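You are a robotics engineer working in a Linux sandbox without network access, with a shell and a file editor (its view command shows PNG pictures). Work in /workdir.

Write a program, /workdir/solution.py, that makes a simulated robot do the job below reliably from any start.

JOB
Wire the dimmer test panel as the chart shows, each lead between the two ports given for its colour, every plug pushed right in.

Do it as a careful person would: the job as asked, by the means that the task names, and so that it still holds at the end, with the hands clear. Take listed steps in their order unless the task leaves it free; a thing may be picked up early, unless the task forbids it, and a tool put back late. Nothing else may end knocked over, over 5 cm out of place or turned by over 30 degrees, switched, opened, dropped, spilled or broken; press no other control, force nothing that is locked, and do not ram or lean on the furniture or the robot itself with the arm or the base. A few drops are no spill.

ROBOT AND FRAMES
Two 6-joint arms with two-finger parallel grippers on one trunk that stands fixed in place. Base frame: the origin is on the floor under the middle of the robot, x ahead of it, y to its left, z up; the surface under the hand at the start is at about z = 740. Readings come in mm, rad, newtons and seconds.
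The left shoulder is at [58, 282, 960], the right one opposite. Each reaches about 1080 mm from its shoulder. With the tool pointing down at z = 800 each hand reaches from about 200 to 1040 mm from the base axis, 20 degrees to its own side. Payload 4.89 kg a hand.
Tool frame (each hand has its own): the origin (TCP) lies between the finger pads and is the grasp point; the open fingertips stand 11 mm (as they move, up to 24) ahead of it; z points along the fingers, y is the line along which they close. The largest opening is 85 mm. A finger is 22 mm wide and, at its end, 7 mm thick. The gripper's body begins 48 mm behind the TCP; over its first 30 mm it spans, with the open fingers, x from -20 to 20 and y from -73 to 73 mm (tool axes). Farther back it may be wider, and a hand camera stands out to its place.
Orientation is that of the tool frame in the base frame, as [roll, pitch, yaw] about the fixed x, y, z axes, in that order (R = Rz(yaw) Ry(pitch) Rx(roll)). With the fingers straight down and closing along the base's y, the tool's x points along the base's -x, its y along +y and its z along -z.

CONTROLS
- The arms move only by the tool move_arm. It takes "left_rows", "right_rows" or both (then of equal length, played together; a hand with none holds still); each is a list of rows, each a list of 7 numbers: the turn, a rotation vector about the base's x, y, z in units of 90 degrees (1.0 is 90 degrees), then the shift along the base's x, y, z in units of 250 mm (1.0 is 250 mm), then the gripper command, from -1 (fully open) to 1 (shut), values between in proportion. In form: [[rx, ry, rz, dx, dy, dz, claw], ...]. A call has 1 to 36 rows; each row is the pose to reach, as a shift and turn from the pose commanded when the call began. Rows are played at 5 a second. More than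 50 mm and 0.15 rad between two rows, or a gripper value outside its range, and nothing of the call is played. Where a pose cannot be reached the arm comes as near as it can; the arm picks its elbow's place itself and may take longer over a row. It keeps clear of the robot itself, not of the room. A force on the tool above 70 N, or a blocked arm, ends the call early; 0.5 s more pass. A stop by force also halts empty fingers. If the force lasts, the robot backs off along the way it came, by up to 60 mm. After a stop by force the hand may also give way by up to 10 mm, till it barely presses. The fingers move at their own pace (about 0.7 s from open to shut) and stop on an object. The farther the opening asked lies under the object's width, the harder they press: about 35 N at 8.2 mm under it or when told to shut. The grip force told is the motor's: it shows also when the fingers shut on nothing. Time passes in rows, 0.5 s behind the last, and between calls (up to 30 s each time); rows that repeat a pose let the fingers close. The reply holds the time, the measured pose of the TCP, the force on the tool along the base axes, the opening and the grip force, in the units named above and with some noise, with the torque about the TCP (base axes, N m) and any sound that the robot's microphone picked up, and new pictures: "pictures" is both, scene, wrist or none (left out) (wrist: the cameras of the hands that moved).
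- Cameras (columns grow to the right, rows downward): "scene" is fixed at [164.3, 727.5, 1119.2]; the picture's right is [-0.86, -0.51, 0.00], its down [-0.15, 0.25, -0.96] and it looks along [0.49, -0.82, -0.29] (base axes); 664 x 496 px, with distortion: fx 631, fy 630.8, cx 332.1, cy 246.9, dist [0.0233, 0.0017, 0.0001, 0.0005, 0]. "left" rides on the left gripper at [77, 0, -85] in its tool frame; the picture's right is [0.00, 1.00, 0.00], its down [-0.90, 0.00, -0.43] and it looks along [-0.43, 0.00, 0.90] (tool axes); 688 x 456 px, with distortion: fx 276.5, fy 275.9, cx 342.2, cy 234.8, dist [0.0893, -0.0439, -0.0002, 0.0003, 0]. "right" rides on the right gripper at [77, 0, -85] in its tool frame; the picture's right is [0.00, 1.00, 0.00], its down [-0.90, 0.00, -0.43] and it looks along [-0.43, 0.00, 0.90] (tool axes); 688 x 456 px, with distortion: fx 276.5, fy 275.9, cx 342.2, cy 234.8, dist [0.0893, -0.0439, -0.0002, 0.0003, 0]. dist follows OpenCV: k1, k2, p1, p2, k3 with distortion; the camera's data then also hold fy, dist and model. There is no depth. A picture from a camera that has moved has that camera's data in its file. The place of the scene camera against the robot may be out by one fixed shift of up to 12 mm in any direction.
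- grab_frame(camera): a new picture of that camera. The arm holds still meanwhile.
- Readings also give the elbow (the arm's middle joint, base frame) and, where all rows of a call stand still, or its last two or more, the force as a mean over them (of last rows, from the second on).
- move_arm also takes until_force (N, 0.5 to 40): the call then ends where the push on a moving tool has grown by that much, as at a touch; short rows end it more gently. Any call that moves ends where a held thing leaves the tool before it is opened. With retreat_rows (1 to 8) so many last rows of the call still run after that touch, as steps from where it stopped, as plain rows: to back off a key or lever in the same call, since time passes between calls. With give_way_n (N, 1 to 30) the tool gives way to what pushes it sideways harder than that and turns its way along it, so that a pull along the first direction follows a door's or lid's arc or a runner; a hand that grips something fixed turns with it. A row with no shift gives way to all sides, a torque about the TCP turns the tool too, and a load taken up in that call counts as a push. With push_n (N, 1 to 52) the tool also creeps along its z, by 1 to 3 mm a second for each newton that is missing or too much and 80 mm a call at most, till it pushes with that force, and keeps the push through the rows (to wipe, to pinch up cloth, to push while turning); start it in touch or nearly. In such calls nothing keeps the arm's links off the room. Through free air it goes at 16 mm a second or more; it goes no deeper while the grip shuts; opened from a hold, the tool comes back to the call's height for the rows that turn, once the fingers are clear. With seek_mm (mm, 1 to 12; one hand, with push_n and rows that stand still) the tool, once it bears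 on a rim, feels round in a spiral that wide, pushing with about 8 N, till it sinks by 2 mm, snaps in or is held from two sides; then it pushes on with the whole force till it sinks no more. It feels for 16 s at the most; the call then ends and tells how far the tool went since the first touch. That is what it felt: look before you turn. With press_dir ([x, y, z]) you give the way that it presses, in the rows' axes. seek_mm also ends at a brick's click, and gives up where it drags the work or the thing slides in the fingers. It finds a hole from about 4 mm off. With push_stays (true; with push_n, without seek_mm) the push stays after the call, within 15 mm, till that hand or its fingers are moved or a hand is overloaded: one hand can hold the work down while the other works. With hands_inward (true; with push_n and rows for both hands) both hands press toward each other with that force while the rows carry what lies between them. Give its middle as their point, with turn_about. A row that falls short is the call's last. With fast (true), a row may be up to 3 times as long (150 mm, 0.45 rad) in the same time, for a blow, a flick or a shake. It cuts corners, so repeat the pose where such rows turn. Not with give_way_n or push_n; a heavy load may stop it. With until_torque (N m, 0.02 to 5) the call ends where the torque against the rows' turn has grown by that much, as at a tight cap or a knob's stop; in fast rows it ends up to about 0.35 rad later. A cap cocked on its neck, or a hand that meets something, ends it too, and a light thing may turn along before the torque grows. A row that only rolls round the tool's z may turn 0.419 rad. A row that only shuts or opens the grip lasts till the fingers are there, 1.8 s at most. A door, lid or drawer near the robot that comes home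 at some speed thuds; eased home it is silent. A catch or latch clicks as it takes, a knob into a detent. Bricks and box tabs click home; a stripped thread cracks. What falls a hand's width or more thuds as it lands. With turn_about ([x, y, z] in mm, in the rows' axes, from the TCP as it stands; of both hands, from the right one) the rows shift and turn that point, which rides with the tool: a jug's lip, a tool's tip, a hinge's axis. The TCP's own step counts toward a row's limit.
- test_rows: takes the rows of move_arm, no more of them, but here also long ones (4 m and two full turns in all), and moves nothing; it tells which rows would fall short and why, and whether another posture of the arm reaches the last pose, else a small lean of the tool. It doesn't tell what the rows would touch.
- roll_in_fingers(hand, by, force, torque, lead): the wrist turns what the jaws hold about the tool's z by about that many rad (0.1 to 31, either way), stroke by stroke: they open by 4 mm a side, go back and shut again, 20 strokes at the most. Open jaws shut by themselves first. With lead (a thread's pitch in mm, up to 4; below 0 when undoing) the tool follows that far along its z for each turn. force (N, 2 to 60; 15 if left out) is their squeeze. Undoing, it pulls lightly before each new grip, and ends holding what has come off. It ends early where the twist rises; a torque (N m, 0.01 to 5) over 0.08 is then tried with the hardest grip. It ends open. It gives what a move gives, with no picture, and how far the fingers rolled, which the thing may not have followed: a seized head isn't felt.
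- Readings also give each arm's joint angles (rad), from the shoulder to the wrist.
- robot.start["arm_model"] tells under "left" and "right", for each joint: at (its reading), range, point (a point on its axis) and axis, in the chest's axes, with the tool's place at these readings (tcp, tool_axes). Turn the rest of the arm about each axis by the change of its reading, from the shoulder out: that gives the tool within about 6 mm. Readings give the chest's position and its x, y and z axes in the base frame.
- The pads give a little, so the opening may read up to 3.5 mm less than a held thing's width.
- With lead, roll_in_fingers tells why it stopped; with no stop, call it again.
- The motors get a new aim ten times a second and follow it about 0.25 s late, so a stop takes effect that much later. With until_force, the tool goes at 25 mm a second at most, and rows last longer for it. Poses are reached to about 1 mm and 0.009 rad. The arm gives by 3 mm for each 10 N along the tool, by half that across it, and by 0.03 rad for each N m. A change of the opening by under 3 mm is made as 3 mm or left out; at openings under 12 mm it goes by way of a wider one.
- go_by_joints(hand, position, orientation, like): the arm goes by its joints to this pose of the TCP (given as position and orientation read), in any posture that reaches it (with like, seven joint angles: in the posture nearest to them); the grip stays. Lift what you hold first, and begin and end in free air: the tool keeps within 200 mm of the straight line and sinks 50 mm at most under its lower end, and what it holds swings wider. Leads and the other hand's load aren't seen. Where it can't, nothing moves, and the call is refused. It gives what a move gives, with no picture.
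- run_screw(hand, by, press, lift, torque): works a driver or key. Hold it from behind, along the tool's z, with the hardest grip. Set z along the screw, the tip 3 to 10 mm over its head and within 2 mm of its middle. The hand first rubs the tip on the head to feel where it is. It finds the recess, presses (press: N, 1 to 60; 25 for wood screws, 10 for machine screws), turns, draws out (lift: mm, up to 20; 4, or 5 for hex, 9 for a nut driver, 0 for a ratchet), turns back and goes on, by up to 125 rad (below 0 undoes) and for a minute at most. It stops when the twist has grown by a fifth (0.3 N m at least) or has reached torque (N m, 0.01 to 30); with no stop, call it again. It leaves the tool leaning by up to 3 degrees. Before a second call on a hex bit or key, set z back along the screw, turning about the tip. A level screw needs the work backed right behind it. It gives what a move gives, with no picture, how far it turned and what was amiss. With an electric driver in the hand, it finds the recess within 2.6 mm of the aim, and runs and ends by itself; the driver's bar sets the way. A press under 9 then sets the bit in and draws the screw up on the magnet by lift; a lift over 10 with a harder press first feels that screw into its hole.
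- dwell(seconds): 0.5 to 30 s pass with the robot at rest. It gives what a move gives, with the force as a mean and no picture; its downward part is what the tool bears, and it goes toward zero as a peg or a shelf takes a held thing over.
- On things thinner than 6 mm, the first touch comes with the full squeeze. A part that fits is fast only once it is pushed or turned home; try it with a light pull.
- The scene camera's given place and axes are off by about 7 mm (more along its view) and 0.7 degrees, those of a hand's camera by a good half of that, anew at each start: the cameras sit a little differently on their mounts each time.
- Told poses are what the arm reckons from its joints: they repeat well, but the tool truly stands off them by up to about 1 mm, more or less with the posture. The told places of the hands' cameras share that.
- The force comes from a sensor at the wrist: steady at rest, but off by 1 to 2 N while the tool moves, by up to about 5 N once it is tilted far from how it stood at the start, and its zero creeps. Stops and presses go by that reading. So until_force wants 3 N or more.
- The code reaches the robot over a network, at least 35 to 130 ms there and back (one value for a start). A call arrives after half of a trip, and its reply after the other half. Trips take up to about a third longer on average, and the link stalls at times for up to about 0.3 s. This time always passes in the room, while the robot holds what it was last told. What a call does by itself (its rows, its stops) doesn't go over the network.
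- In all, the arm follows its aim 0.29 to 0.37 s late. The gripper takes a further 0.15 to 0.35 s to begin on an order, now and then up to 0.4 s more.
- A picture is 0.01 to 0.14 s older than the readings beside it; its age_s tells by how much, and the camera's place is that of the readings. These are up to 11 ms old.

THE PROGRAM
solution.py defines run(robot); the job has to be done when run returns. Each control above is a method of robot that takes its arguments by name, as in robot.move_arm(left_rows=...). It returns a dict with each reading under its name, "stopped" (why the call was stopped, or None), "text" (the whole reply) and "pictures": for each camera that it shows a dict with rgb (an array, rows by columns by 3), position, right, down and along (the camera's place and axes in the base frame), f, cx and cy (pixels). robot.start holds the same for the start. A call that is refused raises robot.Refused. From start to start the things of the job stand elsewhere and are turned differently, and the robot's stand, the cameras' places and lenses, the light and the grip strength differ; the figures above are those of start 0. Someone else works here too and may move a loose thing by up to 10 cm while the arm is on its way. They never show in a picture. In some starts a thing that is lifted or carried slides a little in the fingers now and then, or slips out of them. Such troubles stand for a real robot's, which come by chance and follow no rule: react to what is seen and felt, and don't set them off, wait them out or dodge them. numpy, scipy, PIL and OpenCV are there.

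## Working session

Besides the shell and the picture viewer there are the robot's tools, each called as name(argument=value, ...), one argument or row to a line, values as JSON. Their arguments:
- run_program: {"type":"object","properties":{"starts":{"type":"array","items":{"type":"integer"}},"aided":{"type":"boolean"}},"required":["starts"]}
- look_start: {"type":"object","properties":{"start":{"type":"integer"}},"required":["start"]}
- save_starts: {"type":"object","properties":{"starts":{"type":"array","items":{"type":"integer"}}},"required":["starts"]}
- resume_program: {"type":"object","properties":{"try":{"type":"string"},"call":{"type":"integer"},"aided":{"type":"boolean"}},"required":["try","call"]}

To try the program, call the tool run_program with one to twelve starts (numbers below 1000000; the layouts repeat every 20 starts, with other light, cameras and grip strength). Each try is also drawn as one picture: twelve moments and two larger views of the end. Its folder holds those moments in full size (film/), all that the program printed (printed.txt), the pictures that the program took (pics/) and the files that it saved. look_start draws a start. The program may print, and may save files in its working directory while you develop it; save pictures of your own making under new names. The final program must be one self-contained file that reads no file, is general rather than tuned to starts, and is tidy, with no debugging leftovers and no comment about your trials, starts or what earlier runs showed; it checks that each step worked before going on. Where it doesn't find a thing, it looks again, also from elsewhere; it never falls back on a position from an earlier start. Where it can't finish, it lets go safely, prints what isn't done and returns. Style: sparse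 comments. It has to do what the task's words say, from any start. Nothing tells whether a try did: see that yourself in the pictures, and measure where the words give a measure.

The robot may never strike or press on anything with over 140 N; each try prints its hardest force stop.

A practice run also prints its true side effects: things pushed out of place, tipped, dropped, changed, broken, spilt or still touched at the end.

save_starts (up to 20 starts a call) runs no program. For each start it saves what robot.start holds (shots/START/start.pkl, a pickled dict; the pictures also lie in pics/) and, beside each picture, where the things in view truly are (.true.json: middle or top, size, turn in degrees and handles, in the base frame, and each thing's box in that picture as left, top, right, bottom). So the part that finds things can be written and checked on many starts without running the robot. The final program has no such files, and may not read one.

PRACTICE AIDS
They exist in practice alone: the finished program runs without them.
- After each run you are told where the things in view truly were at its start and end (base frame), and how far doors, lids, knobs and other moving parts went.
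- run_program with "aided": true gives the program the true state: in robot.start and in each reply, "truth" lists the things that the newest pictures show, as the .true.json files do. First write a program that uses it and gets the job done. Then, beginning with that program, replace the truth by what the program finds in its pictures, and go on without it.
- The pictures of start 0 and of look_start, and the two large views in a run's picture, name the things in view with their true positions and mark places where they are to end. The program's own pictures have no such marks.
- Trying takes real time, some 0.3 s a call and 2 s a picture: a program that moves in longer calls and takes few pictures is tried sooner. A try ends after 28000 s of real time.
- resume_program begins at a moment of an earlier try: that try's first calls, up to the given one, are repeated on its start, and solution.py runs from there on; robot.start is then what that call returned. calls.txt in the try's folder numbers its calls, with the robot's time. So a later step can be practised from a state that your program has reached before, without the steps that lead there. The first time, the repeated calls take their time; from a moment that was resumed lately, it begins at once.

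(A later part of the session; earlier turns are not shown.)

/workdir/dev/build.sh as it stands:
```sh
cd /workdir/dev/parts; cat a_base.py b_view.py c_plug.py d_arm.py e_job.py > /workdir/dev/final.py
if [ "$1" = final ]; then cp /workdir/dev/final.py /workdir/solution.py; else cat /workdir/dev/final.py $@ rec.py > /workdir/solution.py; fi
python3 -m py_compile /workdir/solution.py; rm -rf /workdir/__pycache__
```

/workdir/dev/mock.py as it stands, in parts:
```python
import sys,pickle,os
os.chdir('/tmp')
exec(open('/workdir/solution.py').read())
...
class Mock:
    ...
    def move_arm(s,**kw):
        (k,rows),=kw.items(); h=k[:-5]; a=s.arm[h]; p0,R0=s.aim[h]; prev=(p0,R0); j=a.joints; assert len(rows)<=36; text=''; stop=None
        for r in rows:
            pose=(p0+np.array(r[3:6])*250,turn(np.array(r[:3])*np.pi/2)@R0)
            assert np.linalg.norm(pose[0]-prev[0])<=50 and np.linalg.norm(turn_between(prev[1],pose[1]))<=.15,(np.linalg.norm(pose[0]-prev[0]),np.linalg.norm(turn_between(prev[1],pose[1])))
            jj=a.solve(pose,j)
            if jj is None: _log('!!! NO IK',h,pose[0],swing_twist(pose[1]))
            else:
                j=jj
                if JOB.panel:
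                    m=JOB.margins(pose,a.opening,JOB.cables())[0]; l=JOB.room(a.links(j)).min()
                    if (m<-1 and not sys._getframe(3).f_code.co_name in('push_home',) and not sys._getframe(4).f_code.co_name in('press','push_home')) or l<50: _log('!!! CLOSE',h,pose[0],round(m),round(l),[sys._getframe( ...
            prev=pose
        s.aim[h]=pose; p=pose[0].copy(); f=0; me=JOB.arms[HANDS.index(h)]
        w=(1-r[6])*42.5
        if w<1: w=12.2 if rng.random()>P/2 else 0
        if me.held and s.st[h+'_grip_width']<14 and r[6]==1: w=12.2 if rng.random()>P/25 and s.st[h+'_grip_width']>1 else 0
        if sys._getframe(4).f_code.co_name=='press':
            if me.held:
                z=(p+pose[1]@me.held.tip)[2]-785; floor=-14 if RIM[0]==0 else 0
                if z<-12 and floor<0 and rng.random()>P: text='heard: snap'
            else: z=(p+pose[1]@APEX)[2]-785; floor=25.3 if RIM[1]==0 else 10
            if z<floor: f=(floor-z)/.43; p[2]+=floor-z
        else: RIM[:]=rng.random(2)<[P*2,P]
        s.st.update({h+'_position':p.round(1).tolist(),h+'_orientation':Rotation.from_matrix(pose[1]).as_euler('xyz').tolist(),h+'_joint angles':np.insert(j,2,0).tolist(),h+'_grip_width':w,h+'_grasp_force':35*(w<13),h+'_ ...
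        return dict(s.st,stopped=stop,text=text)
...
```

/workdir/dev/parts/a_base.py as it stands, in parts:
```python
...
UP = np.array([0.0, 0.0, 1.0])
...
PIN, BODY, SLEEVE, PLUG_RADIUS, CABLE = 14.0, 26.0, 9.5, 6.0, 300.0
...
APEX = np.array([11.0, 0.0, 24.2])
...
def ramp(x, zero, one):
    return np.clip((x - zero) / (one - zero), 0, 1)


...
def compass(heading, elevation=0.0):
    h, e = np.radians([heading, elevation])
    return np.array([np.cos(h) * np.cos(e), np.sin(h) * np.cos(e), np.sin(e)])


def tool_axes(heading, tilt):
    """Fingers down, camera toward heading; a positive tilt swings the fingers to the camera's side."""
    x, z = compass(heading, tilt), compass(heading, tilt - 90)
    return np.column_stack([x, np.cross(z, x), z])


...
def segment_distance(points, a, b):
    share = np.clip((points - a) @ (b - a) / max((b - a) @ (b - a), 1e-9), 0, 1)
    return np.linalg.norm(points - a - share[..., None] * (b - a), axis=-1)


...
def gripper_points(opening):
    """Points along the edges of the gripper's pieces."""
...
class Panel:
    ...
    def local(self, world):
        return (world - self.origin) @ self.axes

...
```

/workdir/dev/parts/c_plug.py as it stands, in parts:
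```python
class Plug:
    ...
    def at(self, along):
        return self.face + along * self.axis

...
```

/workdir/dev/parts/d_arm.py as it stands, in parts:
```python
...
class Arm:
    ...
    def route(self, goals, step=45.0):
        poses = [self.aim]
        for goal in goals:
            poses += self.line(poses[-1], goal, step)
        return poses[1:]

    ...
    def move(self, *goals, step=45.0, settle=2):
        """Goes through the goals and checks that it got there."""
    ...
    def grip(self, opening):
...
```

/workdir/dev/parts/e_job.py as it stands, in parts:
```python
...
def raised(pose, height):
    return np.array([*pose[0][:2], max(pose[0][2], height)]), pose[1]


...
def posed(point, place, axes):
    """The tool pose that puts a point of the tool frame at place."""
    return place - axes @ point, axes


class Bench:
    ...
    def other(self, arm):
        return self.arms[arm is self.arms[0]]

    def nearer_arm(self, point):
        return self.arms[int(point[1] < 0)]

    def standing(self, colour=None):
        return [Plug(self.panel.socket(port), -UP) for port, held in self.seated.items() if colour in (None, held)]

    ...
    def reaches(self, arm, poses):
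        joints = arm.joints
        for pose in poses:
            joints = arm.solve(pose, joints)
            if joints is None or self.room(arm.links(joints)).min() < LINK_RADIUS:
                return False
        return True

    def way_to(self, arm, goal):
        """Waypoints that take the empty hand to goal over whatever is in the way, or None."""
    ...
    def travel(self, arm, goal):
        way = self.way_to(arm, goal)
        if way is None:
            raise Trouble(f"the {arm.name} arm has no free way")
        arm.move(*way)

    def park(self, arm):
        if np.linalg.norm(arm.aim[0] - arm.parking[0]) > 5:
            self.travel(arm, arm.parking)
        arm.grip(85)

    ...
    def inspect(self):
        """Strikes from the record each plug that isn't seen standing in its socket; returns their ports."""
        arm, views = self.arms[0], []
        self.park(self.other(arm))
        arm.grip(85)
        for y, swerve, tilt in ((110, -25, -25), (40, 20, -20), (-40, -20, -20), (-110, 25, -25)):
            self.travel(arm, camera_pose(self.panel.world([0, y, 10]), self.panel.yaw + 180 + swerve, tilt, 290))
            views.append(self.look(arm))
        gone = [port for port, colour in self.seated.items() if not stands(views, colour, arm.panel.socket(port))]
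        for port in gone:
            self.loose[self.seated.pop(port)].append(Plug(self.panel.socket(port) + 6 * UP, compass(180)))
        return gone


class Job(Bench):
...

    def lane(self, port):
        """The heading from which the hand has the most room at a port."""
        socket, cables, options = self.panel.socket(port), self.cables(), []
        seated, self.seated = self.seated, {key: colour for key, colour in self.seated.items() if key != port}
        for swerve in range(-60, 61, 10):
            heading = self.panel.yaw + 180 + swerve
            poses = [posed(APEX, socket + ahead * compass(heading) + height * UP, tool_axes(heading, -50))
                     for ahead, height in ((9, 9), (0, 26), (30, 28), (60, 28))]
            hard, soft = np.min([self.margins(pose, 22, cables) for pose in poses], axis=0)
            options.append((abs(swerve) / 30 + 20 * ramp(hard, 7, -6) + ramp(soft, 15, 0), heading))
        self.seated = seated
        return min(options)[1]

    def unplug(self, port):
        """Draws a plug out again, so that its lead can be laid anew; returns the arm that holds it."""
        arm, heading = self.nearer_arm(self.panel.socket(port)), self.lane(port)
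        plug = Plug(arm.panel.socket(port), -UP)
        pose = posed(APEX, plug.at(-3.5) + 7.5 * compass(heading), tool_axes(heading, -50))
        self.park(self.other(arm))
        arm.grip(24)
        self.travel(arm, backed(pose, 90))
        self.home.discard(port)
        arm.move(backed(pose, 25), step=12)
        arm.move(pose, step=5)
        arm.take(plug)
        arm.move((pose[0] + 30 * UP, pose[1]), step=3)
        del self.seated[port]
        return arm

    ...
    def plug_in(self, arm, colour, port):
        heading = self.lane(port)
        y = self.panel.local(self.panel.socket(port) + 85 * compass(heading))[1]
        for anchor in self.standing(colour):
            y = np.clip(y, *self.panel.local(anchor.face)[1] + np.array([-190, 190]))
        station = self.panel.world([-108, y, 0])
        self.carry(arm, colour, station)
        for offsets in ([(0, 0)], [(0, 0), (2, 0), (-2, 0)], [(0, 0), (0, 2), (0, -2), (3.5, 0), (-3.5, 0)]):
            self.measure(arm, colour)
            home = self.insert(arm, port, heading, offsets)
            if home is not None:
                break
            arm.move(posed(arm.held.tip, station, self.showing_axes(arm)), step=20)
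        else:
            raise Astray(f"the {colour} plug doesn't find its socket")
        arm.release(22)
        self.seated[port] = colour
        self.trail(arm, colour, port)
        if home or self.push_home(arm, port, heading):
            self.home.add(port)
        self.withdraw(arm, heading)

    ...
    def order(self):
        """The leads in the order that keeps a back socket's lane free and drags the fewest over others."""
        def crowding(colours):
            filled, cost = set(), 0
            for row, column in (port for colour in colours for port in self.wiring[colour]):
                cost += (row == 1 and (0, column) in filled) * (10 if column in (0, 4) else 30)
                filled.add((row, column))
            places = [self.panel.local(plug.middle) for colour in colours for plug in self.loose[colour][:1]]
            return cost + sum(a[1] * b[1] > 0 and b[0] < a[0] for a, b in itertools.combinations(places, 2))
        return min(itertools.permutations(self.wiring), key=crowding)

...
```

```bash
cd /workdir/dev; sed -i "s/in('push_home',) and/in('push_home','grip','release') and/; s#os.chdir('/tmp')#os.makedirs('/tmp/m'+sys.argv[1],exist_ok=True); os.chdir('/tmp/m'+sys.argv[1])#" mock.py; for s in 1 2; do (python3 mock.py $s 0.15 > /tmp/o$s.txt 2>&1 &) ; done; sleep 100; for s in 1 2; do sort /tmp/o$s.txt | uniq -c; grep -E '!!!|Error|real|File' /tmp/m$s/log.txt | cut -c1-170 | awk '{k=$2 $3 $(NF-1) $NF; if (c[k]++<2) print}' | head -24; done
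```

```text
      1 All leads are wired as the chart shows.
      1 Giving up: the left arm has no free way.
!!! NO IK left [ 602.3 -261.9  844.7] (np.float64(-127.55666568613964), array([0.1, 1. , 0. ]))
!!! NO IK left [ 609.3 -265.8  846.8] (np.float64(-123.77833284306969), array([0., 1., 0.]))
!!! NO IK left [ 616.3 -269.8  848.8] (np.float64(-119.99999999999982), array([0., 1., 0.]))
real time 25 cpu 25
      1 All leads are wired as the chart shows.
real time 26 cpu 27
```

```bash
cd /workdir/dev; tail -n 8 /tmp/m1/log.txt | cut -c1-150; grep -c TROUBLE /tmp/m1/log.txt /tmp/m2/log.txt; grep -n "Trying" /tmp/o1.txt | head -3; grep TROUBLE /tmp/m1/log.txt | cut -c1-150 | head
```

```text
!!! NO IK left [ 601.9 -294.7  881. ] (np.float64(-119.99999999999982), array([0., 1., 0.]))
!!! NO IK left [ 601.9 -294.7  900. ] (np.float64(-119.99999999999982), array([0., 1., 0.]))
!!! NO IK left [ 601.9 -294.7  900. ] (np.float64(-119.99999999999982), array([0., 1., 0.]))
!!! NO IK left [ 601.9 -294.7  900. ] (np.float64(-119.99999999999982), array([0., 1., 0.]))
806s c416-418 p79-79 let_go(left,None) -> None
806s c418-418 p79-79 let_go(right,None) -> None
806s c416-418 p79-79 recover(None) -> None
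real time 25 cpu 25
/tmp/m1/log.txt:2
/tmp/m2/log.txt:1
546s c283-290 p59-62 pick(red) TROUBLE the red plug can't be taken as it lies
802s c415-416 p79-79 inspect() TROUBLE the left arm has no free way
```

```bash
cd /workdir/dev; python3 - <<'E'
s=open('parts/e_job.py').read()
a=s.index("    def lane(self, port):"); b=s.index("    def unplug(")
s=s[:a]+'''    def lane(self, arm, port):
        """The heading from which this hand has the most room at a port."""
        socket, cables, options = self.panel.socket(port), self.cables(), []
        plugs = [plug for plug in self.standing() if np.linalg.norm(plug.face - socket) > 1]
        for swerve in range(-60, 61, 10):
            heading = self.panel.yaw + 180 + swerve
            poses = [posed(APEX, socket + ahead * compass(heading) + height * UP, tool_axes(heading, -52))
                     for ahead, height in ((90, 38), (60, 28), (30, 28), (0, 26), (9, 4))]
            points = np.vstack([gripper_points(22) @ axes.T + position for position, axes in poses[1:]])
            hard = min([segment_distance(points, plug.face, plug.at(-38)).min() for plug in plugs], default=99)
            cost = abs(swerve) / 30 + 20 * ramp(hard - PLUG_RADIUS, 6, -6) + ramp(cables.query(points)[0].min(), 15, 0)
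            options.append((cost, heading, poses))
        options.sort(key=lambda option: option[0])
        for _, heading, poses in options:
            if self.reaches(arm, arm.route([raised(arm.aim, 950), raised(poses[0], 950), *poses])):
                return heading
        return options[0][1]

'''+s[b:]
s=s.replace("arm, heading = self.nearer_arm(self.panel.socket(port)), self.lane(port)","arm = self.nearer_arm(self.panel.socket(port))\n        heading = self.lane(arm, port)").replace("heading = self.lane(port)","heading = self.lane(arm, port)")
s=s.replace('''            self.travel(arm, arm.parking)
''','''            arm.move(*self.way_to(arm, arm.parking) or (raised(arm.aim, 1000), arm.parking))
''')
s=s.replace('''        arm, views = self.arms[0], []
        self.park(self.other(arm))
        arm.grip(85)
''','''        arm, views = self.arms[0], []
        for each in self.arms:
            self.park(each)
''')
a=s.index("        def crowding(colours):"); b=s.index("        return min(itertools.permutations")
s=s[:a]+'''        places = {colour: self.panel.local(plugs[0].middle) for colour, plugs in self.loose.items() if plugs}

        def crowding(colours):
            filled, cost = set(), 0
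            for colour in colours:
                near_end = 0 if places.get(colour, UP)[1] > 0 else 4
                for row, column in self.wiring[colour]:
                    if row == 1 and (0, column) in filled:
                        cost += 10 if column == near_end else 20 if column in (0, 4) else 40
                    filled.add((row, column))
            pairs = itertools.combinations([places[colour] for colour in colours if colour in places], 2)
            return cost + sum(a[1] * b[1] > 0 and b[0] < a[0] for a, b in pairs)

'''+s[b:]
open('parts/e_job.py','w').write(s)
E
sh build.sh; for s in 1 2; do python3 mock.py $s 0.35 > /tmp/o$s.txt 2>&1 & done; wait; for s in 1 2; do sort /tmp/o$s.txt | uniq -c; grep order /tmp/m$s/log.txt; grep -E '!!!|Error|real|File' /tmp/m$s/log.txt | cut -c1-170 | awk '{k=$2 $3 $(NF-1) $NF; if (c[k]++<2) print}' | head -24; done
```

```text
      1 All leads are wired as the chart shows.
      2 Trying again: the black plug has moved.
      3 Trying again: the black plug isn't to be seen in the fingers.
      1 Trying again: the blue plug has moved.
      9 Trying again: the blue plug isn't to be seen in the fingers.
      5 Trying again: the left hand missed the plug.
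      3 Trying again: the plug has slipped out of the left hand.
      5 Trying again: the plug has slipped out of the right hand.
      9 Trying again: the red plug isn't to be seen in the fingers.
      7 Trying again: the right hand missed the plug.
      1 Trying again: the yellow plug can't be taken as it lies.
      1 Trying again: the yellow plug has moved.
      7 Trying again: the yellow plug isn't to be seen in the fingers.
65s c46-46 p22-22 order() -> (red,yellow,blue,white,black)
real time 154 cpu 154
      1 All leads are wired as the chart shows.
      3 Trying again: the black plug isn't to be seen in the fingers.
      1 Trying again: the blue plug can't be taken as it lies.
      1 Trying again: the blue plug has moved.
      1 Trying again: the blue plug isn't to be seen in the fingers.
      2 Trying again: the left hand missed the plug.
      3 Trying again: the plug has slipped out of the left hand.
      2 Trying again: the plug has slipped out of the right hand.
      1 Trying again: the red plug has moved.
      4 Trying again: the red plug isn't to be seen in the fingers.
      5 Trying again: the right hand missed the plug.
      3 Trying again: the white plug isn't to be seen in the fingers.
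      1 Trying again: the yellow plug can't be taken as it lies.
      2 Trying again: the yellow plug isn't to be seen in the fingers.
65s c46-46 p22-22 order() -> (red,yellow,blue,white,black)
!!! CLOSE right [606.2 -57.4 811.1] -4 116 ['move', 'pick', 'w']
!!! CLOSE right [606.2 -57.4 811.1] -4 116 ['move', 'pick', 'w']
real time 100 cpu 100
```

run_program(
  starts=[1,3,15,17,19,10],
  aided=true,
)

```text
start 1: the program ran to its end; ended at 4592 s after 2013 calls; force stops 0; side effects: none; picture: runs/009_start1/film.png
truly, at the start (base frame, mm): black test lead middle [524.0, 307.0, 754.0]; black test plug middle [502.0, 214.0, 757.0], turned 171.0 degrees; black test plug middle [546.0, 214.0, 757.0], turned 4.0 degrees; red test lead middle [564.0, -301.0, 754.0]; red test plug middle [542.0, -208.0, 757.0], turned 15.0 degrees; red test plug middle [586.0, -208.0, 757.0], turned 168.0 degrees; yellow test lead middle [724.0, 307.0, 754.0]; yellow test plug middle [702.0, 214.0, 757.0], turned 173.0 degrees; yellow test plug middle [746.0, 214.0, 757.0], turned 6.0 degrees; blue test lead middle [684.0, -301.0, 754.0]; blue test plug middle [662.0, -208.0, 757.0], turned 14.0 degrees; blue test plug middle [706.0, -208.0, 757.0], turned 16.0 degrees; white test lead middle [624.0, 307.0, 754.0]; white test plug middle [602.0, 214.0, 757.0], turned 171.0 degrees; white test plug middle [646.0, 214.0, 757.0], turned 4.0 degrees; dimmer test panel middle [639.0, 3.0, 788.0], turned -90.0 degrees
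truly, at the end (base frame, mm): black test lead middle [655.0, 75.0, 825.0]; black test plug middle [601.0, 66.0, 791.0], turned -29.0 degrees; black test plug middle [604.0, 154.0, 791.0], turned 39.0 degrees; red test lead middle [628.0, 58.0, 823.0]; red test plug middle [608.0, 130.0, 792.0], turned 154.0 degrees; red test plug middle [640.0, -3.0, 791.0], turned 134.0 degrees; yellow test lead middle [631.0, -54.0, 847.0]; yellow test plug middle [594.0, 3.0, 791.0], turned -5.0 degrees; yellow test plug middle [625.0, -130.0, 791.0], turned 82.0 degrees; blue test lead middle [626.0, -101.0, 879.0]; blue test plug middle [579.0, -124.0, 794.0], turned -169.0 degrees; blue test plug middle [632.0, -66.0, 791.0], turned 110.0 degrees; white test lead middle [616.0, 5.0, 874.0]; white test plug middle [587.0, -61.0, 791.0], turned 13.0 degrees; white test plug middle [647.0, 61.0, 791.0], turned -174.0 degrees; blue t-shirt middle [603.0, 534.0, 786.0], its own corners (two of the hem, then the upper outer ends) [[561.0, 436.0, 742.0], [579.0, 468.0, 741.0], [642.0, 437.0, 770.0], [629.0, 438.0, 744.0]], the middle of its top edge [624.0, 593.0, 819.0], 12% lying open
Trying again: the plug has slipped out of the right hand.
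Trying again: the plug has slipped out of the left hand.
Trying again: the left arm fell short.
Trying again: the left hand missed the plug.
Trying again: the black plug can't be taken as it lies.
Trying again: the black plug isn't to be found.
Trying again: the black plug isn't to be found.
Trying again: the black plug can't be taken as it lies.
Trying again: the black plug isn't to be found.
Trying again: the black plug isn't to be found.
Trying again: the black plug isn't to be found.
Trying again: the black plug isn't to be found.
Trying again: the black plug isn't to be found.
Trying again: the black plug can't be taken as it lies.
Trying again: the black plug isn't to be found.
Trying again: the black plug can't be taken as it lies.
Trying again: the black plug can't be taken as it lies.
Trying again: the black plug can't be taken as it lies.
Trying again: the black plug can't be taken as it lies.
Trying again: the black plug can't be taken as it lies.
Trying again: the black plug can't be taken as it lies.
Trying again: the black plug can't be taken as it lies.
Trying again: the black plug isn't to be found.
Trying again: the black plug can't be taken as it lies.
Trying again: the black plug can't be taken as it lies.
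Trying again: the black plug isn't to be found.
Trying again: the black plug can't be taken as it lies.
Trying again: the black plug can't be taken as it lies.
Trying again: the black plug isn't to be found.
Trying again: the black plug can't be taken as it lies.
Trying again: the black plug isn't to be found.
Not wired: black.

start 3: the program ran to its end; ended at 1444 s after 633 calls; force stops 0; side effects: none; picture: runs/009_start3/film.png
truly, at the start (base frame, mm): black test lead middle [574.0, 257.0, 754.0]; black test plug middle [552.0, 164.0, 757.0], turned 171.0 degrees; black test plug middle [596.0, 164.0, 757.0], turned 4.0 degrees; red test lead middle [614.0, -351.0, 754.0]; red test plug middle [592.0, -258.0, 757.0], turned 15.0 degrees; red test plug middle [636.0, -258.0, 757.0], turned 168.0 degrees; yellow test lead middle [774.0, 257.0, 754.0]; yellow test plug middle [752.0, 164.0, 757.0], turned 173.0 degrees; yellow test plug middle [796.0, 164.0, 757.0], turned 6.0 degrees; blue test lead middle [734.0, -351.0, 754.0]; blue test plug middle [712.0, -258.0, 757.0], turned 14.0 degrees; blue test plug middle [756.0, -258.0, 757.0], turned 16.0 degrees; white test lead middle [674.0, 257.0, 754.0]; white test plug middle [652.0, 164.0, 757.0], turned 171.0 degrees; white test plug middle [696.0, 164.0, 757.0], turned 4.0 degrees; dimmer test panel middle [689.0, -47.0, 788.0], turned -90.0 degrees
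truly, at the end (base frame, mm): black test lead middle [696.0, 26.0, 834.0]; black test plug middle [641.0, 30.0, 791.0], turned -9.0 degrees; black test plug middle [660.0, 104.0, 792.0], turned 30.0 degrees; red test lead middle [680.0, 20.0, 821.0]; red test plug middle [653.0, 93.0, 792.0], turned 166.0 degrees; red test plug middle [675.0, -42.0, 791.0], turned 109.0 degrees; yellow test lead middle [670.0, -99.0, 868.0]; yellow test plug middle [630.0, -33.0, 794.0], turned -42.0 degrees; yellow test plug middle [652.0, -167.0, 791.0], turned 58.0 degrees; blue test lead middle [661.0, -148.0, 872.0]; blue test plug middle [606.0, -159.0, 791.0], turned 167.0 degrees; blue test plug middle [663.0, -104.0, 791.0], turned 114.0 degrees; white test lead middle [611.0, -21.0, 840.0]; white test plug middle [618.0, -96.0, 791.0], turned -1.0 degrees; white test plug middle [686.0, 21.0, 794.0], turned -116.0 degrees; blue t-shirt middle [653.0, 484.0, 786.0], its own corners (two of the hem, then the upper outer ends) [[611.0, 386.0, 742.0], [629.0, 418.0, 741.0], [692.0, 387.0, 770.0], [679.0, 388.0, 744.0]], the middle of its top edge [674.0, 543.0, 819.0], 12% lying open
Trying again: the left arm fell short.
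Trying again: the left hand missed the plug.
Trying again: the black plug can't be taken as it lies.
Trying again: the black plug can't be taken as it lies.
Trying again: the black plug can't be taken as it lies.
Trying again: the black plug can't be taken as it lies.
Trying again: the black plug can't be taken as it lies.
Trying again: the black plug can't be taken as it lies.
Trying again: the black plug can't be taken as it lies.
Trying again: the black plug can't be taken as it lies.
Trying again: the black plug can't be taken as it lies.
Trying again: the black plug can't be taken as it lies.
Trying again: the black plug can't be taken as it lies.
Trying again: the black plug can't be taken as it lies.
Trying again: the black plug can't be taken as it lies.
Trying again: the black plug can't be taken as it lies.
Trying again: the black plug can't be taken as it lies.
Trying again: the black plug can't be taken as it lies.
Trying again: the black plug can't be taken as it lies.
Trying again: the black plug can't be taken as it lies.
Trying again: the black plug can't be taken as it lies.
Trying again: the black plug can't be taken as it lies.
Trying again: the black plug can't be taken as it lies.
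Trying again: the black plug can't be taken as it lies.
Trying again: the black plug can't be taken as it lies.
Trying again: the black plug can't be taken as it lies.
Trying again: the black plug can't be taken as it lies.
Trying again: the black plug can't be taken as it lies.
Trying again: the black plug can't be taken as it lies.
Not wired: black.

start 15: the program ran to its end; ended at 2129 s after 943 calls; force stops 0; side effects: none; picture: runs/009_start15/film.png
truly, at the start (base frame, mm): black test lead middle [524.0, 307.0, 754.0]; black test plug middle [502.0, 214.0, 757.0], turned 171.0 degrees; black test plug middle [546.0, 214.0, 757.0], turned 4.0 degrees; red test lead middle [564.0, -301.0, 754.0]; red test plug middle [542.0, -208.0, 757.0], turned 15.0 degrees; red test plug middle [586.0, -208.0, 757.0], turned 168.0 degrees; yellow test lead middle [724.0, 307.0, 754.0]; yellow test plug middle [702.0, 214.0, 757.0], turned 173.0 degrees; yellow test plug middle [746.0, 214.0, 757.0], turned 6.0 degrees; blue test lead middle [684.0, -301.0, 754.0]; blue test plug middle [662.0, -208.0, 757.0], turned 14.0 degrees; blue test plug middle [706.0, -208.0, 757.0], turned 16.0 degrees; white test lead middle [624.0, 307.0, 754.0]; white test plug middle [602.0, 214.0, 757.0], turned 171.0 degrees; white test plug middle [646.0, 214.0, 757.0], turned 4.0 degrees; blue t-shirt middle [603.0, 534.0, 786.0], its own corners (two of the hem, then the upper outer ends) [[561.0, 436.0, 742.0], [579.0, 468.0, 741.0], [642.0, 437.0, 770.0], [629.0, 438.0, 744.0]], the middle of its top edge [624.0, 593.0, 819.0], 12% lying open
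truly, at the end (base frame, mm): black test lead middle [619.0, 126.0, 839.0]; black test plug middle [601.0, 69.0, 791.0], turned -4.0 degrees; black test plug middle [555.0, 139.0, 762.0], turned 87.0 degrees; red test lead middle [616.0, 60.0, 874.0]; red test plug middle [608.0, 132.0, 793.0], turned 146.0 degrees; red test plug middle [640.0, 0.0, 791.0], turned 14.0 degrees; yellow test lead middle [648.0, -54.0, 857.0]; yellow test plug middle [594.0, 5.0, 794.0], turned -10.0 degrees; yellow test plug middle [626.0, -127.0, 791.0], turned 25.0 degrees; blue test lead middle [635.0, -109.0, 870.0]; blue test plug middle [580.0, -122.0, 791.0], turned 169.0 degrees; blue test plug middle [633.0, -64.0, 791.0], turned 109.0 degrees; white test lead middle [613.0, 8.0, 820.0]; white test plug middle [587.0, -59.0, 791.0], turned -13.0 degrees; white test plug middle [647.0, 64.0, 791.0], turned 55.0 degrees; blue t-shirt middle [603.0, 534.0, 786.0], its own corners (two of the hem, then the upper outer ends) [[561.0, 436.0, 742.0], [579.0, 468.0, 741.0], [642.0, 437.0, 770.0], [629.0, 438.0, 744.0]], the middle of its top edge [624.0, 593.0, 819.0], 12% lying open
Trying again: the yellow plug has slid in the fingers.
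Trying again: the left arm fell short.
Trying again: the left arm fell short.
Trying again: the left hand missed the plug.
Trying again: the black plug can't be taken as it lies.
Trying again: the black plug can't be taken as it lies.
Trying again: the black plug can't be taken as it lies.
Trying again: the black plug can't be taken as it lies.
Trying again: the black plug can't be taken as it lies.
Trying again: the black plug can't be taken as it lies.
Trying again: the black plug can't be taken as it lies.
Trying again: the black plug can't be taken as it lies.
Trying again: the black plug can't be taken as it lies.
Trying again: the black plug can't be taken as it lies.
Trying again: the black plug can't be taken as it lies.
Trying again: the black plug can't be taken as it lies.
Trying again: the black plug can't be taken as it lies.
Trying again: the black plug can't be taken as it lies.
Trying again: the black plug can't be taken as it lies.
Trying again: the black plug can't be taken as it lies.
Trying again: the black plug can't be taken as it lies.
Trying again: the black plug can't be taken as it lies.
Trying again: the black plug can't be taken as it lies.
Trying again: the black plug can't be taken as it lies.
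Trying again: the black plug can't be taken as it lies.
Trying again: the black plug can't be taken as it lies.
Trying again: the black plug can't be taken as it lies.
Trying again: the black plug can't be taken as it lies.
Trying again: the black plug can't be taken as it lies.
Trying again: the black plug can't be taken as it lies.
Not wired: black.

start 17: the program ran to its end; ended at 1826 s after 817 calls; force stops 0; side effects: none; picture: runs/009_start17/film.png
truly, at the start (base frame, mm): black test lead middle [524.0, 307.0, 754.0]; black test plug middle [502.0, 214.0, 757.0], turned 171.0 degrees; black test plug middle [546.0, 214.0, 757.0], turned 4.0 degrees; red test lead middle [564.0, -301.0, 754.0]; red test plug middle [542.0, -208.0, 757.0], turned 15.0 degrees; red test plug middle [586.0, -208.0, 757.0], turned 168.0 degrees; yellow test lead middle [724.0, 307.0, 754.0]; yellow test plug middle [702.0, 214.0, 757.0], turned 173.0 degrees; yellow test plug middle [746.0, 214.0, 757.0], turned 6.0 degrees; blue test lead middle [684.0, -301.0, 754.0]; blue test plug middle [662.0, -208.0, 757.0], turned 14.0 degrees; blue test plug middle [706.0, -208.0, 757.0], turned 16.0 degrees; white test lead middle [624.0, 307.0, 754.0]; white test plug middle [602.0, 214.0, 757.0], turned 171.0 degrees; white test plug middle [646.0, 214.0, 757.0], turned 4.0 degrees; blue t-shirt middle [603.0, 534.0, 786.0], its own corners (two of the hem, then the upper outer ends) [[561.0, 436.0, 742.0], [579.0, 468.0, 741.0], [642.0, 437.0, 770.0], [629.0, 438.0, 744.0]], the middle of its top edge [624.0, 593.0, 819.0], 12% lying open
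truly, at the end (base frame, mm): black test lead middle [639.0, 89.0, 820.0]; black test plug middle [600.0, 78.0, 791.0], turned -3.0 degrees; black test plug middle [550.0, 93.0, 763.0], turned 75.0 degrees; red test lead middle [640.0, 70.0, 821.0]; red test plug middle [606.0, 141.0, 792.0], turned 174.0 degrees; red test plug middle [639.0, 9.0, 791.0], turned 112.0 degrees; yellow test lead middle [630.0, -44.0, 845.0]; yellow test plug middle [593.0, 14.0, 791.0], turned 5.0 degrees; yellow test plug middle [625.0, -118.0, 791.0], turned 60.0 degrees; blue test lead middle [632.0, -99.0, 872.0]; blue test plug middle [579.0, -113.0, 791.0], turned 167.0 degrees; blue test plug middle [632.0, -54.0, 791.0], turned 106.0 degrees; white test lead middle [615.0, 15.0, 876.0]; white test plug middle [586.0, -49.0, 791.0], turned 1.0 degrees; white test plug middle [645.0, 73.0, 793.0], turned -158.0 degrees; blue t-shirt middle [603.0, 534.0, 786.0], its own corners (two of the hem, then the upper outer ends) [[561.0, 436.0, 742.0], [579.0, 468.0, 741.0], [642.0, 437.0, 770.0], [629.0, 438.0, 744.0]], the middle of its top edge [624.0, 593.0, 819.0], 12% lying open
Trying again: the left arm fell short.
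Trying again: the left hand missed the plug.
Trying again: the black plug can't be taken as it lies.
Trying again: the black plug can't be taken as it lies.
Trying again: the black plug can't be taken as it lies.
Trying again: the black plug can't be taken as it lies.
Trying again: the black plug can't be taken as it lies.
Trying again: the black plug can't be taken as it lies.
Trying again: the black plug can't be taken as it lies.
Trying again: the black plug can't be taken as it lies.
Trying again: the black plug can't be taken as it lies.
Trying again: the black plug can't be taken as it lies.
Trying again: the black plug can't be taken as it lies.
Trying again: the black plug can't be taken as it lies.
Trying again: the black plug can't be taken as it lies.
Trying again: the black plug can't be taken as it lies.
Trying again: the black plug can't be taken as it lies.
Trying again: the black plug can't be taken as it lies.
Trying again: the black plug can't be taken as it lies.
Trying again: the black plug can't be taken as it lies.
Trying again: the black plug can't be taken as it lies.
Trying again: the black plug can't be taken as it lies.
Trying again: the black plug can't be taken as it lies.
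Trying again: the black plug can't be taken as it lies.
Trying again: the black plug can't be taken as it lies.
Trying again: the black plug can't be taken as it lies.
Trying again: the black plug can't be taken as it lies.
Trying again: the black plug can't be taken as it lies.
Trying again: the black plug can't be taken as it lies.
Not wired: black.

start 19: the program ran to its end; ended at 1795 s after 829 calls; force stops 0; side effects: none; picture: runs/009_start19/film.png
truly, at the start (base frame, mm): black test lead middle [524.0, 307.0, 754.0]; black test plug middle [502.0, 214.0, 757.0], turned 171.0 degrees; black test plug middle [546.0, 214.0, 757.0], turned 4.0 degrees; red test lead middle [564.0, -301.0, 754.0]; red test plug middle [542.0, -208.0, 757.0], turned 15.0 degrees; red test plug middle [586.0, -208.0, 757.0], turned 168.0 degrees; yellow test lead middle [724.0, 307.0, 754.0]; yellow test plug middle [702.0, 214.0, 757.0], turned 173.0 degrees; yellow test plug middle [746.0, 214.0, 757.0], turned 6.0 degrees; blue test lead middle [684.0, -301.0, 754.0]; blue test plug middle [662.0, -208.0, 757.0], turned 14.0 degrees; blue test plug middle [706.0, -208.0, 757.0], turned 16.0 degrees; white test lead middle [624.0, 307.0, 754.0]; white test plug middle [602.0, 214.0, 757.0], turned 171.0 degrees; white test plug middle [646.0, 214.0, 757.0], turned 4.0 degrees; dimmer test panel middle [639.0, 3.0, 788.0], turned -90.0 degrees
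truly, at the end (base frame, mm): black test lead middle [621.0, 104.0, 833.0]; black test plug middle [599.0, 73.0, 791.0], turned -4.0 degrees; black test plug middle [568.0, 97.0, 792.0], turned 148.0 degrees; red test lead middle [646.0, 71.0, 822.0]; red test plug middle [606.0, 137.0, 792.0], turned -172.0 degrees; red test plug middle [639.0, 5.0, 791.0], turned 114.0 degrees; yellow test lead middle [647.0, -44.0, 852.0]; yellow test plug middle [593.0, 10.0, 794.0], turned 4.0 degrees; yellow test plug middle [626.0, -122.0, 791.0], turned 53.0 degrees; blue test lead middle [632.0, -100.0, 873.0]; blue test plug middle [580.0, -118.0, 791.0], turned 174.0 degrees; blue test plug middle [632.0, -58.0, 791.0], turned 124.0 degrees; white test lead middle [603.0, 16.0, 831.0]; white test plug middle [587.0, -54.0, 791.0], turned -4.0 degrees; white test plug middle [645.0, 69.0, 791.0], turned 10.0 degrees; blue t-shirt middle [603.0, 534.0, 786.0], its own corners (two of the hem, then the upper outer ends) [[561.0, 436.0, 742.0], [579.0, 468.0, 741.0], [642.0, 437.0, 770.0], [629.0, 438.0, 744.0]], the middle of its top edge [624.0, 593.0, 819.0], 12% lying open
Trying again: the yellow plug has slid in the fingers.
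Trying again: the left arm fell short.
Trying again: the left arm fell short.
Trying again: the left hand missed the plug.
Trying again: the black plug can't be taken as it lies.
Trying again: the black plug can't be taken as it lies.
Trying again: the black plug can't be taken as it lies.
Trying again: the black plug can't be taken as it lies.
Trying again: the black plug can't be taken as it lies.
Trying again: the black plug can't be taken as it lies.
Trying again: the black plug can't be taken as it lies.
Trying again: the black plug can't be taken as it lies.
Trying again: the black plug can't be taken as it lies.
Trying again: the black plug can't be taken as it lies.
Trying again: the black plug can't be taken as it lies.
Trying again: the black plug can't be taken as it lies.
Trying again: the black plug can't be taken as it lies.
Trying again: the black plug can't be taken as it lies.
Trying again: the black plug can't be taken as it lies.
Trying again: the black plug can't be taken as it lies.
Trying again: the black plug can't be taken as it lies.
Trying again: the black plug can't be taken as it lies.
Trying again: the black plug can't be taken as it lies.
Trying again: the black plug can't be taken as it lies.
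Trying again: the black plug can't be taken as it lies.
Trying again: the black plug can't be taken as it lies.
Trying again: the black plug can't be taken as it lies.
Trying again: the black plug can't be taken as it lies.
Trying again: the black plug can't be taken as it lies.
Trying again: the black plug can't be taken as it lies.
Not wired: black.

start 10: the program ran to its end; ended at 1845 s after 827 calls; force stops 0; side effects: none; picture: runs/009_start10/film.png
truly, at the start (base frame, mm): black test lead middle [524.0, 307.0, 754.0]; black test plug middle [502.0, 214.0, 757.0], turned 171.0 degrees; black test plug middle [546.0, 214.0, 757.0], turned 4.0 degrees; red test lead middle [564.0, -301.0, 754.0]; red test plug middle [542.0, -208.0, 757.0], turned 15.0 degrees; red test plug middle [586.0, -208.0, 757.0], turned 168.0 degrees; yellow test lead middle [724.0, 307.0, 754.0]; yellow test plug middle [702.0, 214.0, 757.0], turned 173.0 degrees; yellow test plug middle [746.0, 214.0, 757.0], turned 6.0 degrees; blue test lead middle [684.0, -301.0, 754.0]; blue test plug middle [662.0, -208.0, 757.0], turned 14.0 degrees; blue test plug middle [706.0, -208.0, 757.0], turned 16.0 degrees; white test lead middle [624.0, 307.0, 754.0]; white test plug middle [602.0, 214.0, 757.0], turned 171.0 degrees; white test plug middle [646.0, 214.0, 757.0], turned 4.0 degrees; dimmer test panel middle [639.0, 3.0, 788.0], turned -90.0 degrees
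truly, at the end (base frame, mm): black test lead middle [524.0, 34.0, 827.0]; black test plug middle [595.0, 75.0, 791.0], turned 10.0 degrees; black test plug middle [438.0, 56.0, 747.0], turned -120.0 degrees; red test lead middle [629.0, 71.0, 820.0]; red test plug middle [600.0, 139.0, 793.0], turned 171.0 degrees; red test plug middle [635.0, 8.0, 791.0], turned 114.0 degrees; yellow test lead middle [640.0, -49.0, 863.0]; yellow test plug middle [589.0, 12.0, 794.0], turned -10.0 degrees; yellow test plug middle [624.0, -120.0, 791.0], turned 24.0 degrees; blue test lead middle [631.0, -98.0, 873.0]; blue test plug middle [579.0, -116.0, 791.0], turned 170.0 degrees; blue test plug middle [630.0, -56.0, 791.0], turned 120.0 degrees; white test lead middle [619.0, 9.0, 876.0]; white test plug middle [584.0, -52.0, 791.0], turned 2.0 degrees; white test plug middle [640.0, 72.0, 795.0], turned -165.0 degrees; blue t-shirt middle [603.0, 534.0, 786.0], its own corners (two of the hem, then the upper outer ends) [[561.0, 436.0, 742.0], [579.0, 468.0, 741.0], [642.0, 437.0, 770.0], [629.0, 438.0, 744.0]], the middle of its top edge [624.0, 593.0, 819.0], 12% lying open
Trying again: the yellow plug has slid in the fingers.
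Trying again: the left arm fell short.
Trying again: the left hand missed the plug.
Trying again: the plug has slipped out of the left hand.
Trying again: the plug has slipped out of the left hand.
Trying again: the black plug can't be taken as it lies.
Trying again: the black plug can't be taken as it lies.
Trying again: the black plug can't be taken as it lies.
Trying again: the black plug can't be taken as it lies.
Trying again: the black plug can't be taken as it lies.
Trying again: the black plug can't be taken as it lies.
Trying again: the black plug can't be taken as it lies.
Trying again: the black plug can't be taken as it lies.
Trying again: the black plug can't be taken as it lies.
Trying again: the black plug can't be taken as it lies.
Trying again: the black plug can't be taken as it lies.
Trying again: the black plug can't be taken as it lies.
Trying again: the black plug can't be taken as it lies.
Trying again: the black plug can't be taken as it lies.
Trying again: the black plug can't be taken as it lies.
Trying again: the black plug can't be taken as it lies.
Trying again: the black plug can't be taken as it lies.
Trying again: the black plug can't be taken as it lies.
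Trying again: the black plug can't be taken as it lies.
Trying again: the black plug can't be taken as it lies.
Trying again: the black plug can't be taken as it lies.
Trying again: the black plug can't be taken as it lies.
Trying again: the black plug can't be taken as it lies.
Trying again: the black plug can't be taken as it lies.
Trying again: the black plug can't be taken as it lies.
Not wired: black, white.
```

```bash
cd /workdir; tail -qn 1 runs/009_*/log.txt; grep -v '^      p' runs/009_start17/log.txt | cut -c1-150 | sed -n '19,190p' | grep -v -E 'press\(|lane\(|carry\(|plug_in.*None'
```

```text
real time 10270 cpu 636
real time 4067 cpu 179
real time 4686 cpu 215
real time 3894 cpu 186
real time 4173 cpu 165
real time 3327 cpu 149
     red [ 543.  -207.6  757.9] h88 t89 s1.03 err[1.  0.4 0.9] T90
     red [ 587.2 -207.4  758. ] h87 t89 s1.02 err[1.2 0.6 1. ] T90
100s c52-52 p25-25 plan_grasp(right,red,[ 543.  -207.6  757.9] h88 t90 s1.03) -> (0,50,9.5,26)
111s c46-57 p22-26 pick(red) -> right
   held [18.4 -0.  42.8] 50.0 w 12.6
134s c59-63 p26-27 measure(right,red) -> None
   held [18.   0.  41.2] 50.3 [491.  120.2 804.7] h99 t28 s0.79 err[-0.  -0.8  1.7] T29
   [heard: snap] 150.2
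153s c63-74 p27-27 insert(right,(0,0),180.1,((0,0))) -> True
171s c83-83 p30-30 spot(views,red,[501.2  -9.2 767.7],(140,140)) -> 1
     red [450.5 -58.  749.8] h-129 t69 s1.02 err[ 0.5 -0.   0.8] T69
171s c83-83 p30-30 plan_grasp(right,red,[450.5 -58.  749.8] h-129 t69 s1.02) -> (30,50,9.5,26)
184s c76-88 p27-31 pick(red) -> right
   held [18.   0.  42.9] 50.0 w 11.5
201s c89-93 p31-32 measure(right,red) -> None
   held [17.5  0.  43. ] 49.8 [492.2  -7.1 803.7] h98 t28 s0.83 err[ 1.2 -0.1  0.7] T28
   [heard: snap] 217.4
219s c93-103 p32-32 insert(right,(1,2),180.1,((0,0))) -> True
239s c113-113 p35-35 spot(views,yellow,[702.3 220.7 757.6],(140,140)) -> 2
     yellow [702.5 213.6 758.1] h-90 t93 s1.02 err[ 0.5 -0.4  1.1] T90
     yellow [746.3 213.9 757.9] h-90 t91 s1.02 err[ 0.3 -0.1  0.9] T90
239s c113-113 p35-35 plan_grasp(left,yellow,[702.5 213.6 757.9] h-90 t90 s1.02) -> (0,50,9.5,26)
251s c105-118 p32-36 pick(yellow) -> left
   held [18.   0.  43.5] 49.8 w 12.6
275s c120-124 p36-37 measure(left,yellow) -> None
   held [15.8  0.  43.3] 49.7 [492.7  12.3 805.3] h-98 t28 s0.85 err[0.7 0.3 0.3] T27
   [heard: snap] 291.1
294s c124-135 p37-37 insert(left,(0,2),180.1,((0,0))) -> True
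311s c144-144 p40-40 spot(views,yellow,[500.9 142.5 767.7],(140,140)) -> 1
     yellow [510.9  76.  762.5] h132 t60 s1.00 err[-0.1  0.   0.5] T59
311s c144-144 p40-40 plan_grasp(left,yellow,[510.9  76.  762.5] h132 t60 s1.00) -> (-15,50,7.5,26)
324s c137-149 p37-41 pick(yellow) -> left
   held [19.3 -0.  41.8] 50.0 w 11.8
340s c150-154 p41-42 measure(left,yellow) -> None
   held [18.2  0.  40.5] 51.4 [ 492.6 -115.5  805.4] h-101 t28 s0.81 err[0.6 0.5 1.4] T28
   [heard: snap] 355.9
359s c154-165 p42-42 insert(left,(1,4),180.1,((0,0))) -> True
380s c175-175 p45-45 spot(views,blue,[ 662.3 -214.9  758.7],(140,140)) -> 2
     blue [ 707.  -207.8  758. ] h90 t91 s1.02 err[1.  0.2 1. ] T90
     blue [ 663.1 -207.3  758.1] h89 t89 s1.02 err[1.1 0.7 1.1] T90
380s c175-175 p45-45 plan_grasp(right,blue,[ 663.1 -207.3  757.9] h89 t90 s1.02) -> (0,50,9.5,26)
390s c167-180 p42-46 pick(blue) -> right
   held [18.  -0.  42.7] 50.1 w 12.6
412s c182-186 p46-47 measure(right,blue) -> None
   held [17.6  0.  41.7] 50.6 [ 491.9 -134.9  804.4] h99 t28 s0.73 err[0.9 0.1 1.4] T29
430s c186-196 p47-47 insert(right,(0,4),180.1,((0,0))) -> False
   [heard: snap] 444.5
451s c197-207 p47-47 push_home(right,(0,4),180.1) -> True
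466s c215-215 p50-50 spot(views,blue,[ 501.7 -265.2  767.7],(140,140)) -> 1
     blue [ 516.6 -196.3  762.6] h-120 t60 s1.00 err[0.6 0.7 0.6] T60
466s c215-215 p50-50 plan_grasp(right,blue,[ 516.6 -196.3  762.6] h-120 t60 s1.00) -> (0,50,7.5,26)
479s c208-220 p47-51 pick(blue) -> right
   held [19.2  0.  41.1] 50.0 w 11.5
496s c221-225 p51-52 measure(right,blue) -> None
   held [19.   0.  40.1] 54.3 [492.6 -70.8 803.9] h107 t28 s0.77 err[0.6 0.2 0.9] T29
   [heard: snap] 510.8
514s c225-235 p52-52 insert(right,(1,3),180.1,((0,0))) -> True
534s c245-245 p55-55 spot(views,white,[602.3 220.7 757.7],(140,140)) -> 2
     white [646.2 213.7 757.6] h-89 t89 s1.01 err[ 0.2 -0.3  0.6] T90
     white [602.1 213.7 757.7] h-90 t89 s1.01 err[ 0.1 -0.3  0.7] T90
534s c245-245 p55-55 plan_grasp(left,white,[602.1 213.7 757.9] h-90 t90 s1.01) -> (0,50,9.5,26)
546s c237-250 p52-56 pick(white) -> left
   held [18.   0.  43.2] 50.2 w 12.6
570s c252-256 p56-57 measure(left,white) -> None
   held [16.2  0.  43.3] 50.1 [493.6 -51.8 805.1] h-98 t28 s0.76 err[0.6 0.2 0.1] T28
   [heard: snap] 587.6
591s c256-268 p57-57 insert(left,(0,3),180.1,((0,0))) -> True
609s c277-277 p60-60 spot(views,white,[501.1  78.5 767.7],(140,140)) -> 1
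     white [452.6  95.6 751.2] h157 t64 s0.99 err[-0.4 -0.4  0.2] T64
609s c277-277 p60-60 plan_grasp(left,white,[452.6  95.6 751.2] h157 t64 s0.99) -> (0,50,9.5,26)
623s c270-282 p57-61 pick(white) -> left
   held [18.5 -0.  43.1] 50.0 w 11.8
638s c283-287 p61-62 measure(left,white) -> None
   held [18.   0.  42.4] 50.7 [492.4  76.7 804.3] h-100 t28 s0.83 err[ 0.4 -0.3  0.3] T28
658s c287-298 p62-62 insert(left,(1,1),180.1,((0,0))) -> False
   [heard: snap] 672.0
680s c299-310 p62-62 push_home(left,(1,1),180.1) -> True
695s c318-318 p65-65 spot(views,black,[502.1 220.4 756.6],(140,140)) -> 2
     black [502.2 213.9 757. ] h-90 t90 s0.99 err[ 0.2 -0.1 -0. ] T90
     black [546.1 213.8 757.5] h-90 t91 s0.96 err[ 0.1 -0.2  0.5] T90
695s c318-318 p65-65 plan_grasp(left,black,[502.2 213.9 757.9] h-90 t90 s0.99) -> (0,50,9.5,26)
707s c311-323 p62-66 pick(black) -> left
   held [18.1  0.  42.9] 50.1 w 12.6
728s c325-329 p66-67 measure(left,black) -> None
   held [16.4  0.  42.1] 50.6 [492.8  76.7 805.6] h-99 t28 s0.81 err[-0.2  0.7  0.6] T28
   [heard: snap] 741.9
745s c329-338 p67-67 insert(left,(0,1),180.1,((0,0))) -> True
762s c347-347 p70-70 spot(views,black,[500.8 206.5 767.7],(140,140)) -> 1
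     black [507.7 195.6 761.2] h137 t62 s0.99 err[-0.3 -0.4  0.2] T62
762s c347-347 p70-70 plan_grasp(left,black,[507.7 195.6 761.2] h137 t62 s0.99) -> (0,50,7.5,26)
777s c340-352 p67-71 pick(black) -> left
   held [19.  -0.  41.2] 49.9 w 12.6
793s c353-357 p71-72 measure(left,black) -> None
   held [19.5  0.  40. ] 51.8 [491.4 140.3 804.2] h-103 t28 s0.76 err[0.4 0.3 0.2] T28
800s c357-360 p72-72 insert(left,(1,0),180.1,((0,0))) TROUBLE the left arm fell short
800s c352-360 p71-72 plug_in(left,black,(1,0)) TROUBLE the left arm fell short
800s c340-360 p67-72 advance(black,(1,0)) TROUBLE the left arm fell short
804s c360-362 p72-72 let_go(right,black) -> None
814s c363-367 p72-72 let_go(left,black) -> None
819s c360-369 p72-72 recover(black) -> None
829s c375-375 p75-75 spot(views,black,[425.6  98.9 756.4],(140,140)) -> 0
     truth [([600.0, 78.0, 791.0], 0), ([550.0, 93.0, 763.0], 58)]
843s c381-381 p78-78 spot(views,black,[328.3 122.4 751.9],(140,140)) -> 0
     truth [([600.0, 78.0, 791.0], 0), ([550.0, 93.0, 763.0], 58)]
857s c387-387 p81-81 spot(views,black,[458.5   2.6 751.9],(140,140)) -> 1
     black [ 637.1 -108.1  805.2] h-53 t72 s0.73 err[  37.1 -186.1   14.2] T0
876s c394-394 p84-84 spot(views,black,[ 633.1 -102.8  807.4],(140,140)) -> 0
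     truth [([600.0, 78.0, 791.0], 0), ([550.0, 93.0, 763.0], 58)]
891s c401-401 p87-87 spot(views,black,[478.1 222.6 751.9],(140,140)) -> 1
     black [598.1  82.6 795.8] h117 t60 s0.82 err[-1.9  4.6  4.8] T0
906s c407-407 p90-90 spot(views,black,[600.9  77.2 799.3],(140,140)) -> 0
     truth [([600.0, 78.0, 791.0], 0), ([550.0, 93.0, 763.0], 58)]
922s c413-413 p93-93 spot(views,black,[608.4  82.9 751.9],(140,140)) -> 1
     black [747.8  71.1 796.9] h-4 t62 s0.81 err[147.8  -6.9   5.9] T0
937s c419-419 p96-96 spot(views,black,[741.6  71.5 800.2],(140,140)) -> 1
     black [818.4  79.1 845.3] h-174 t117 s0.76 err[218.4   1.1  54.3] T0
951s c425-425 p99-99 spot(views,black,[824.7  79.8 842.1],(140,140)) -> 1
     black [686.3 -63.7 834.8] h150 t115 s0.73 err[  86.3 -141.7   43.8] T0
966s c432-432 p102-102 spot(views,black,[ 328.8 -117.6  751.9],(140,140)) -> 0
     truth [([600.0, 78.0, 791.0], 0), ([550.0, 93.0, 763.0], 58)]
982s c438-438 p105-105 spot(views,black,[608.7 -77.1 751.9],(140,140)) -> 0
     truth [([600.0, 78.0, 791.0], 0), ([550.0, 93.0, 763.0], 58)]
998s c445-445 p108-108 spot(views,black,[658.1 263.  751.9],(140,140)) -> 1
```

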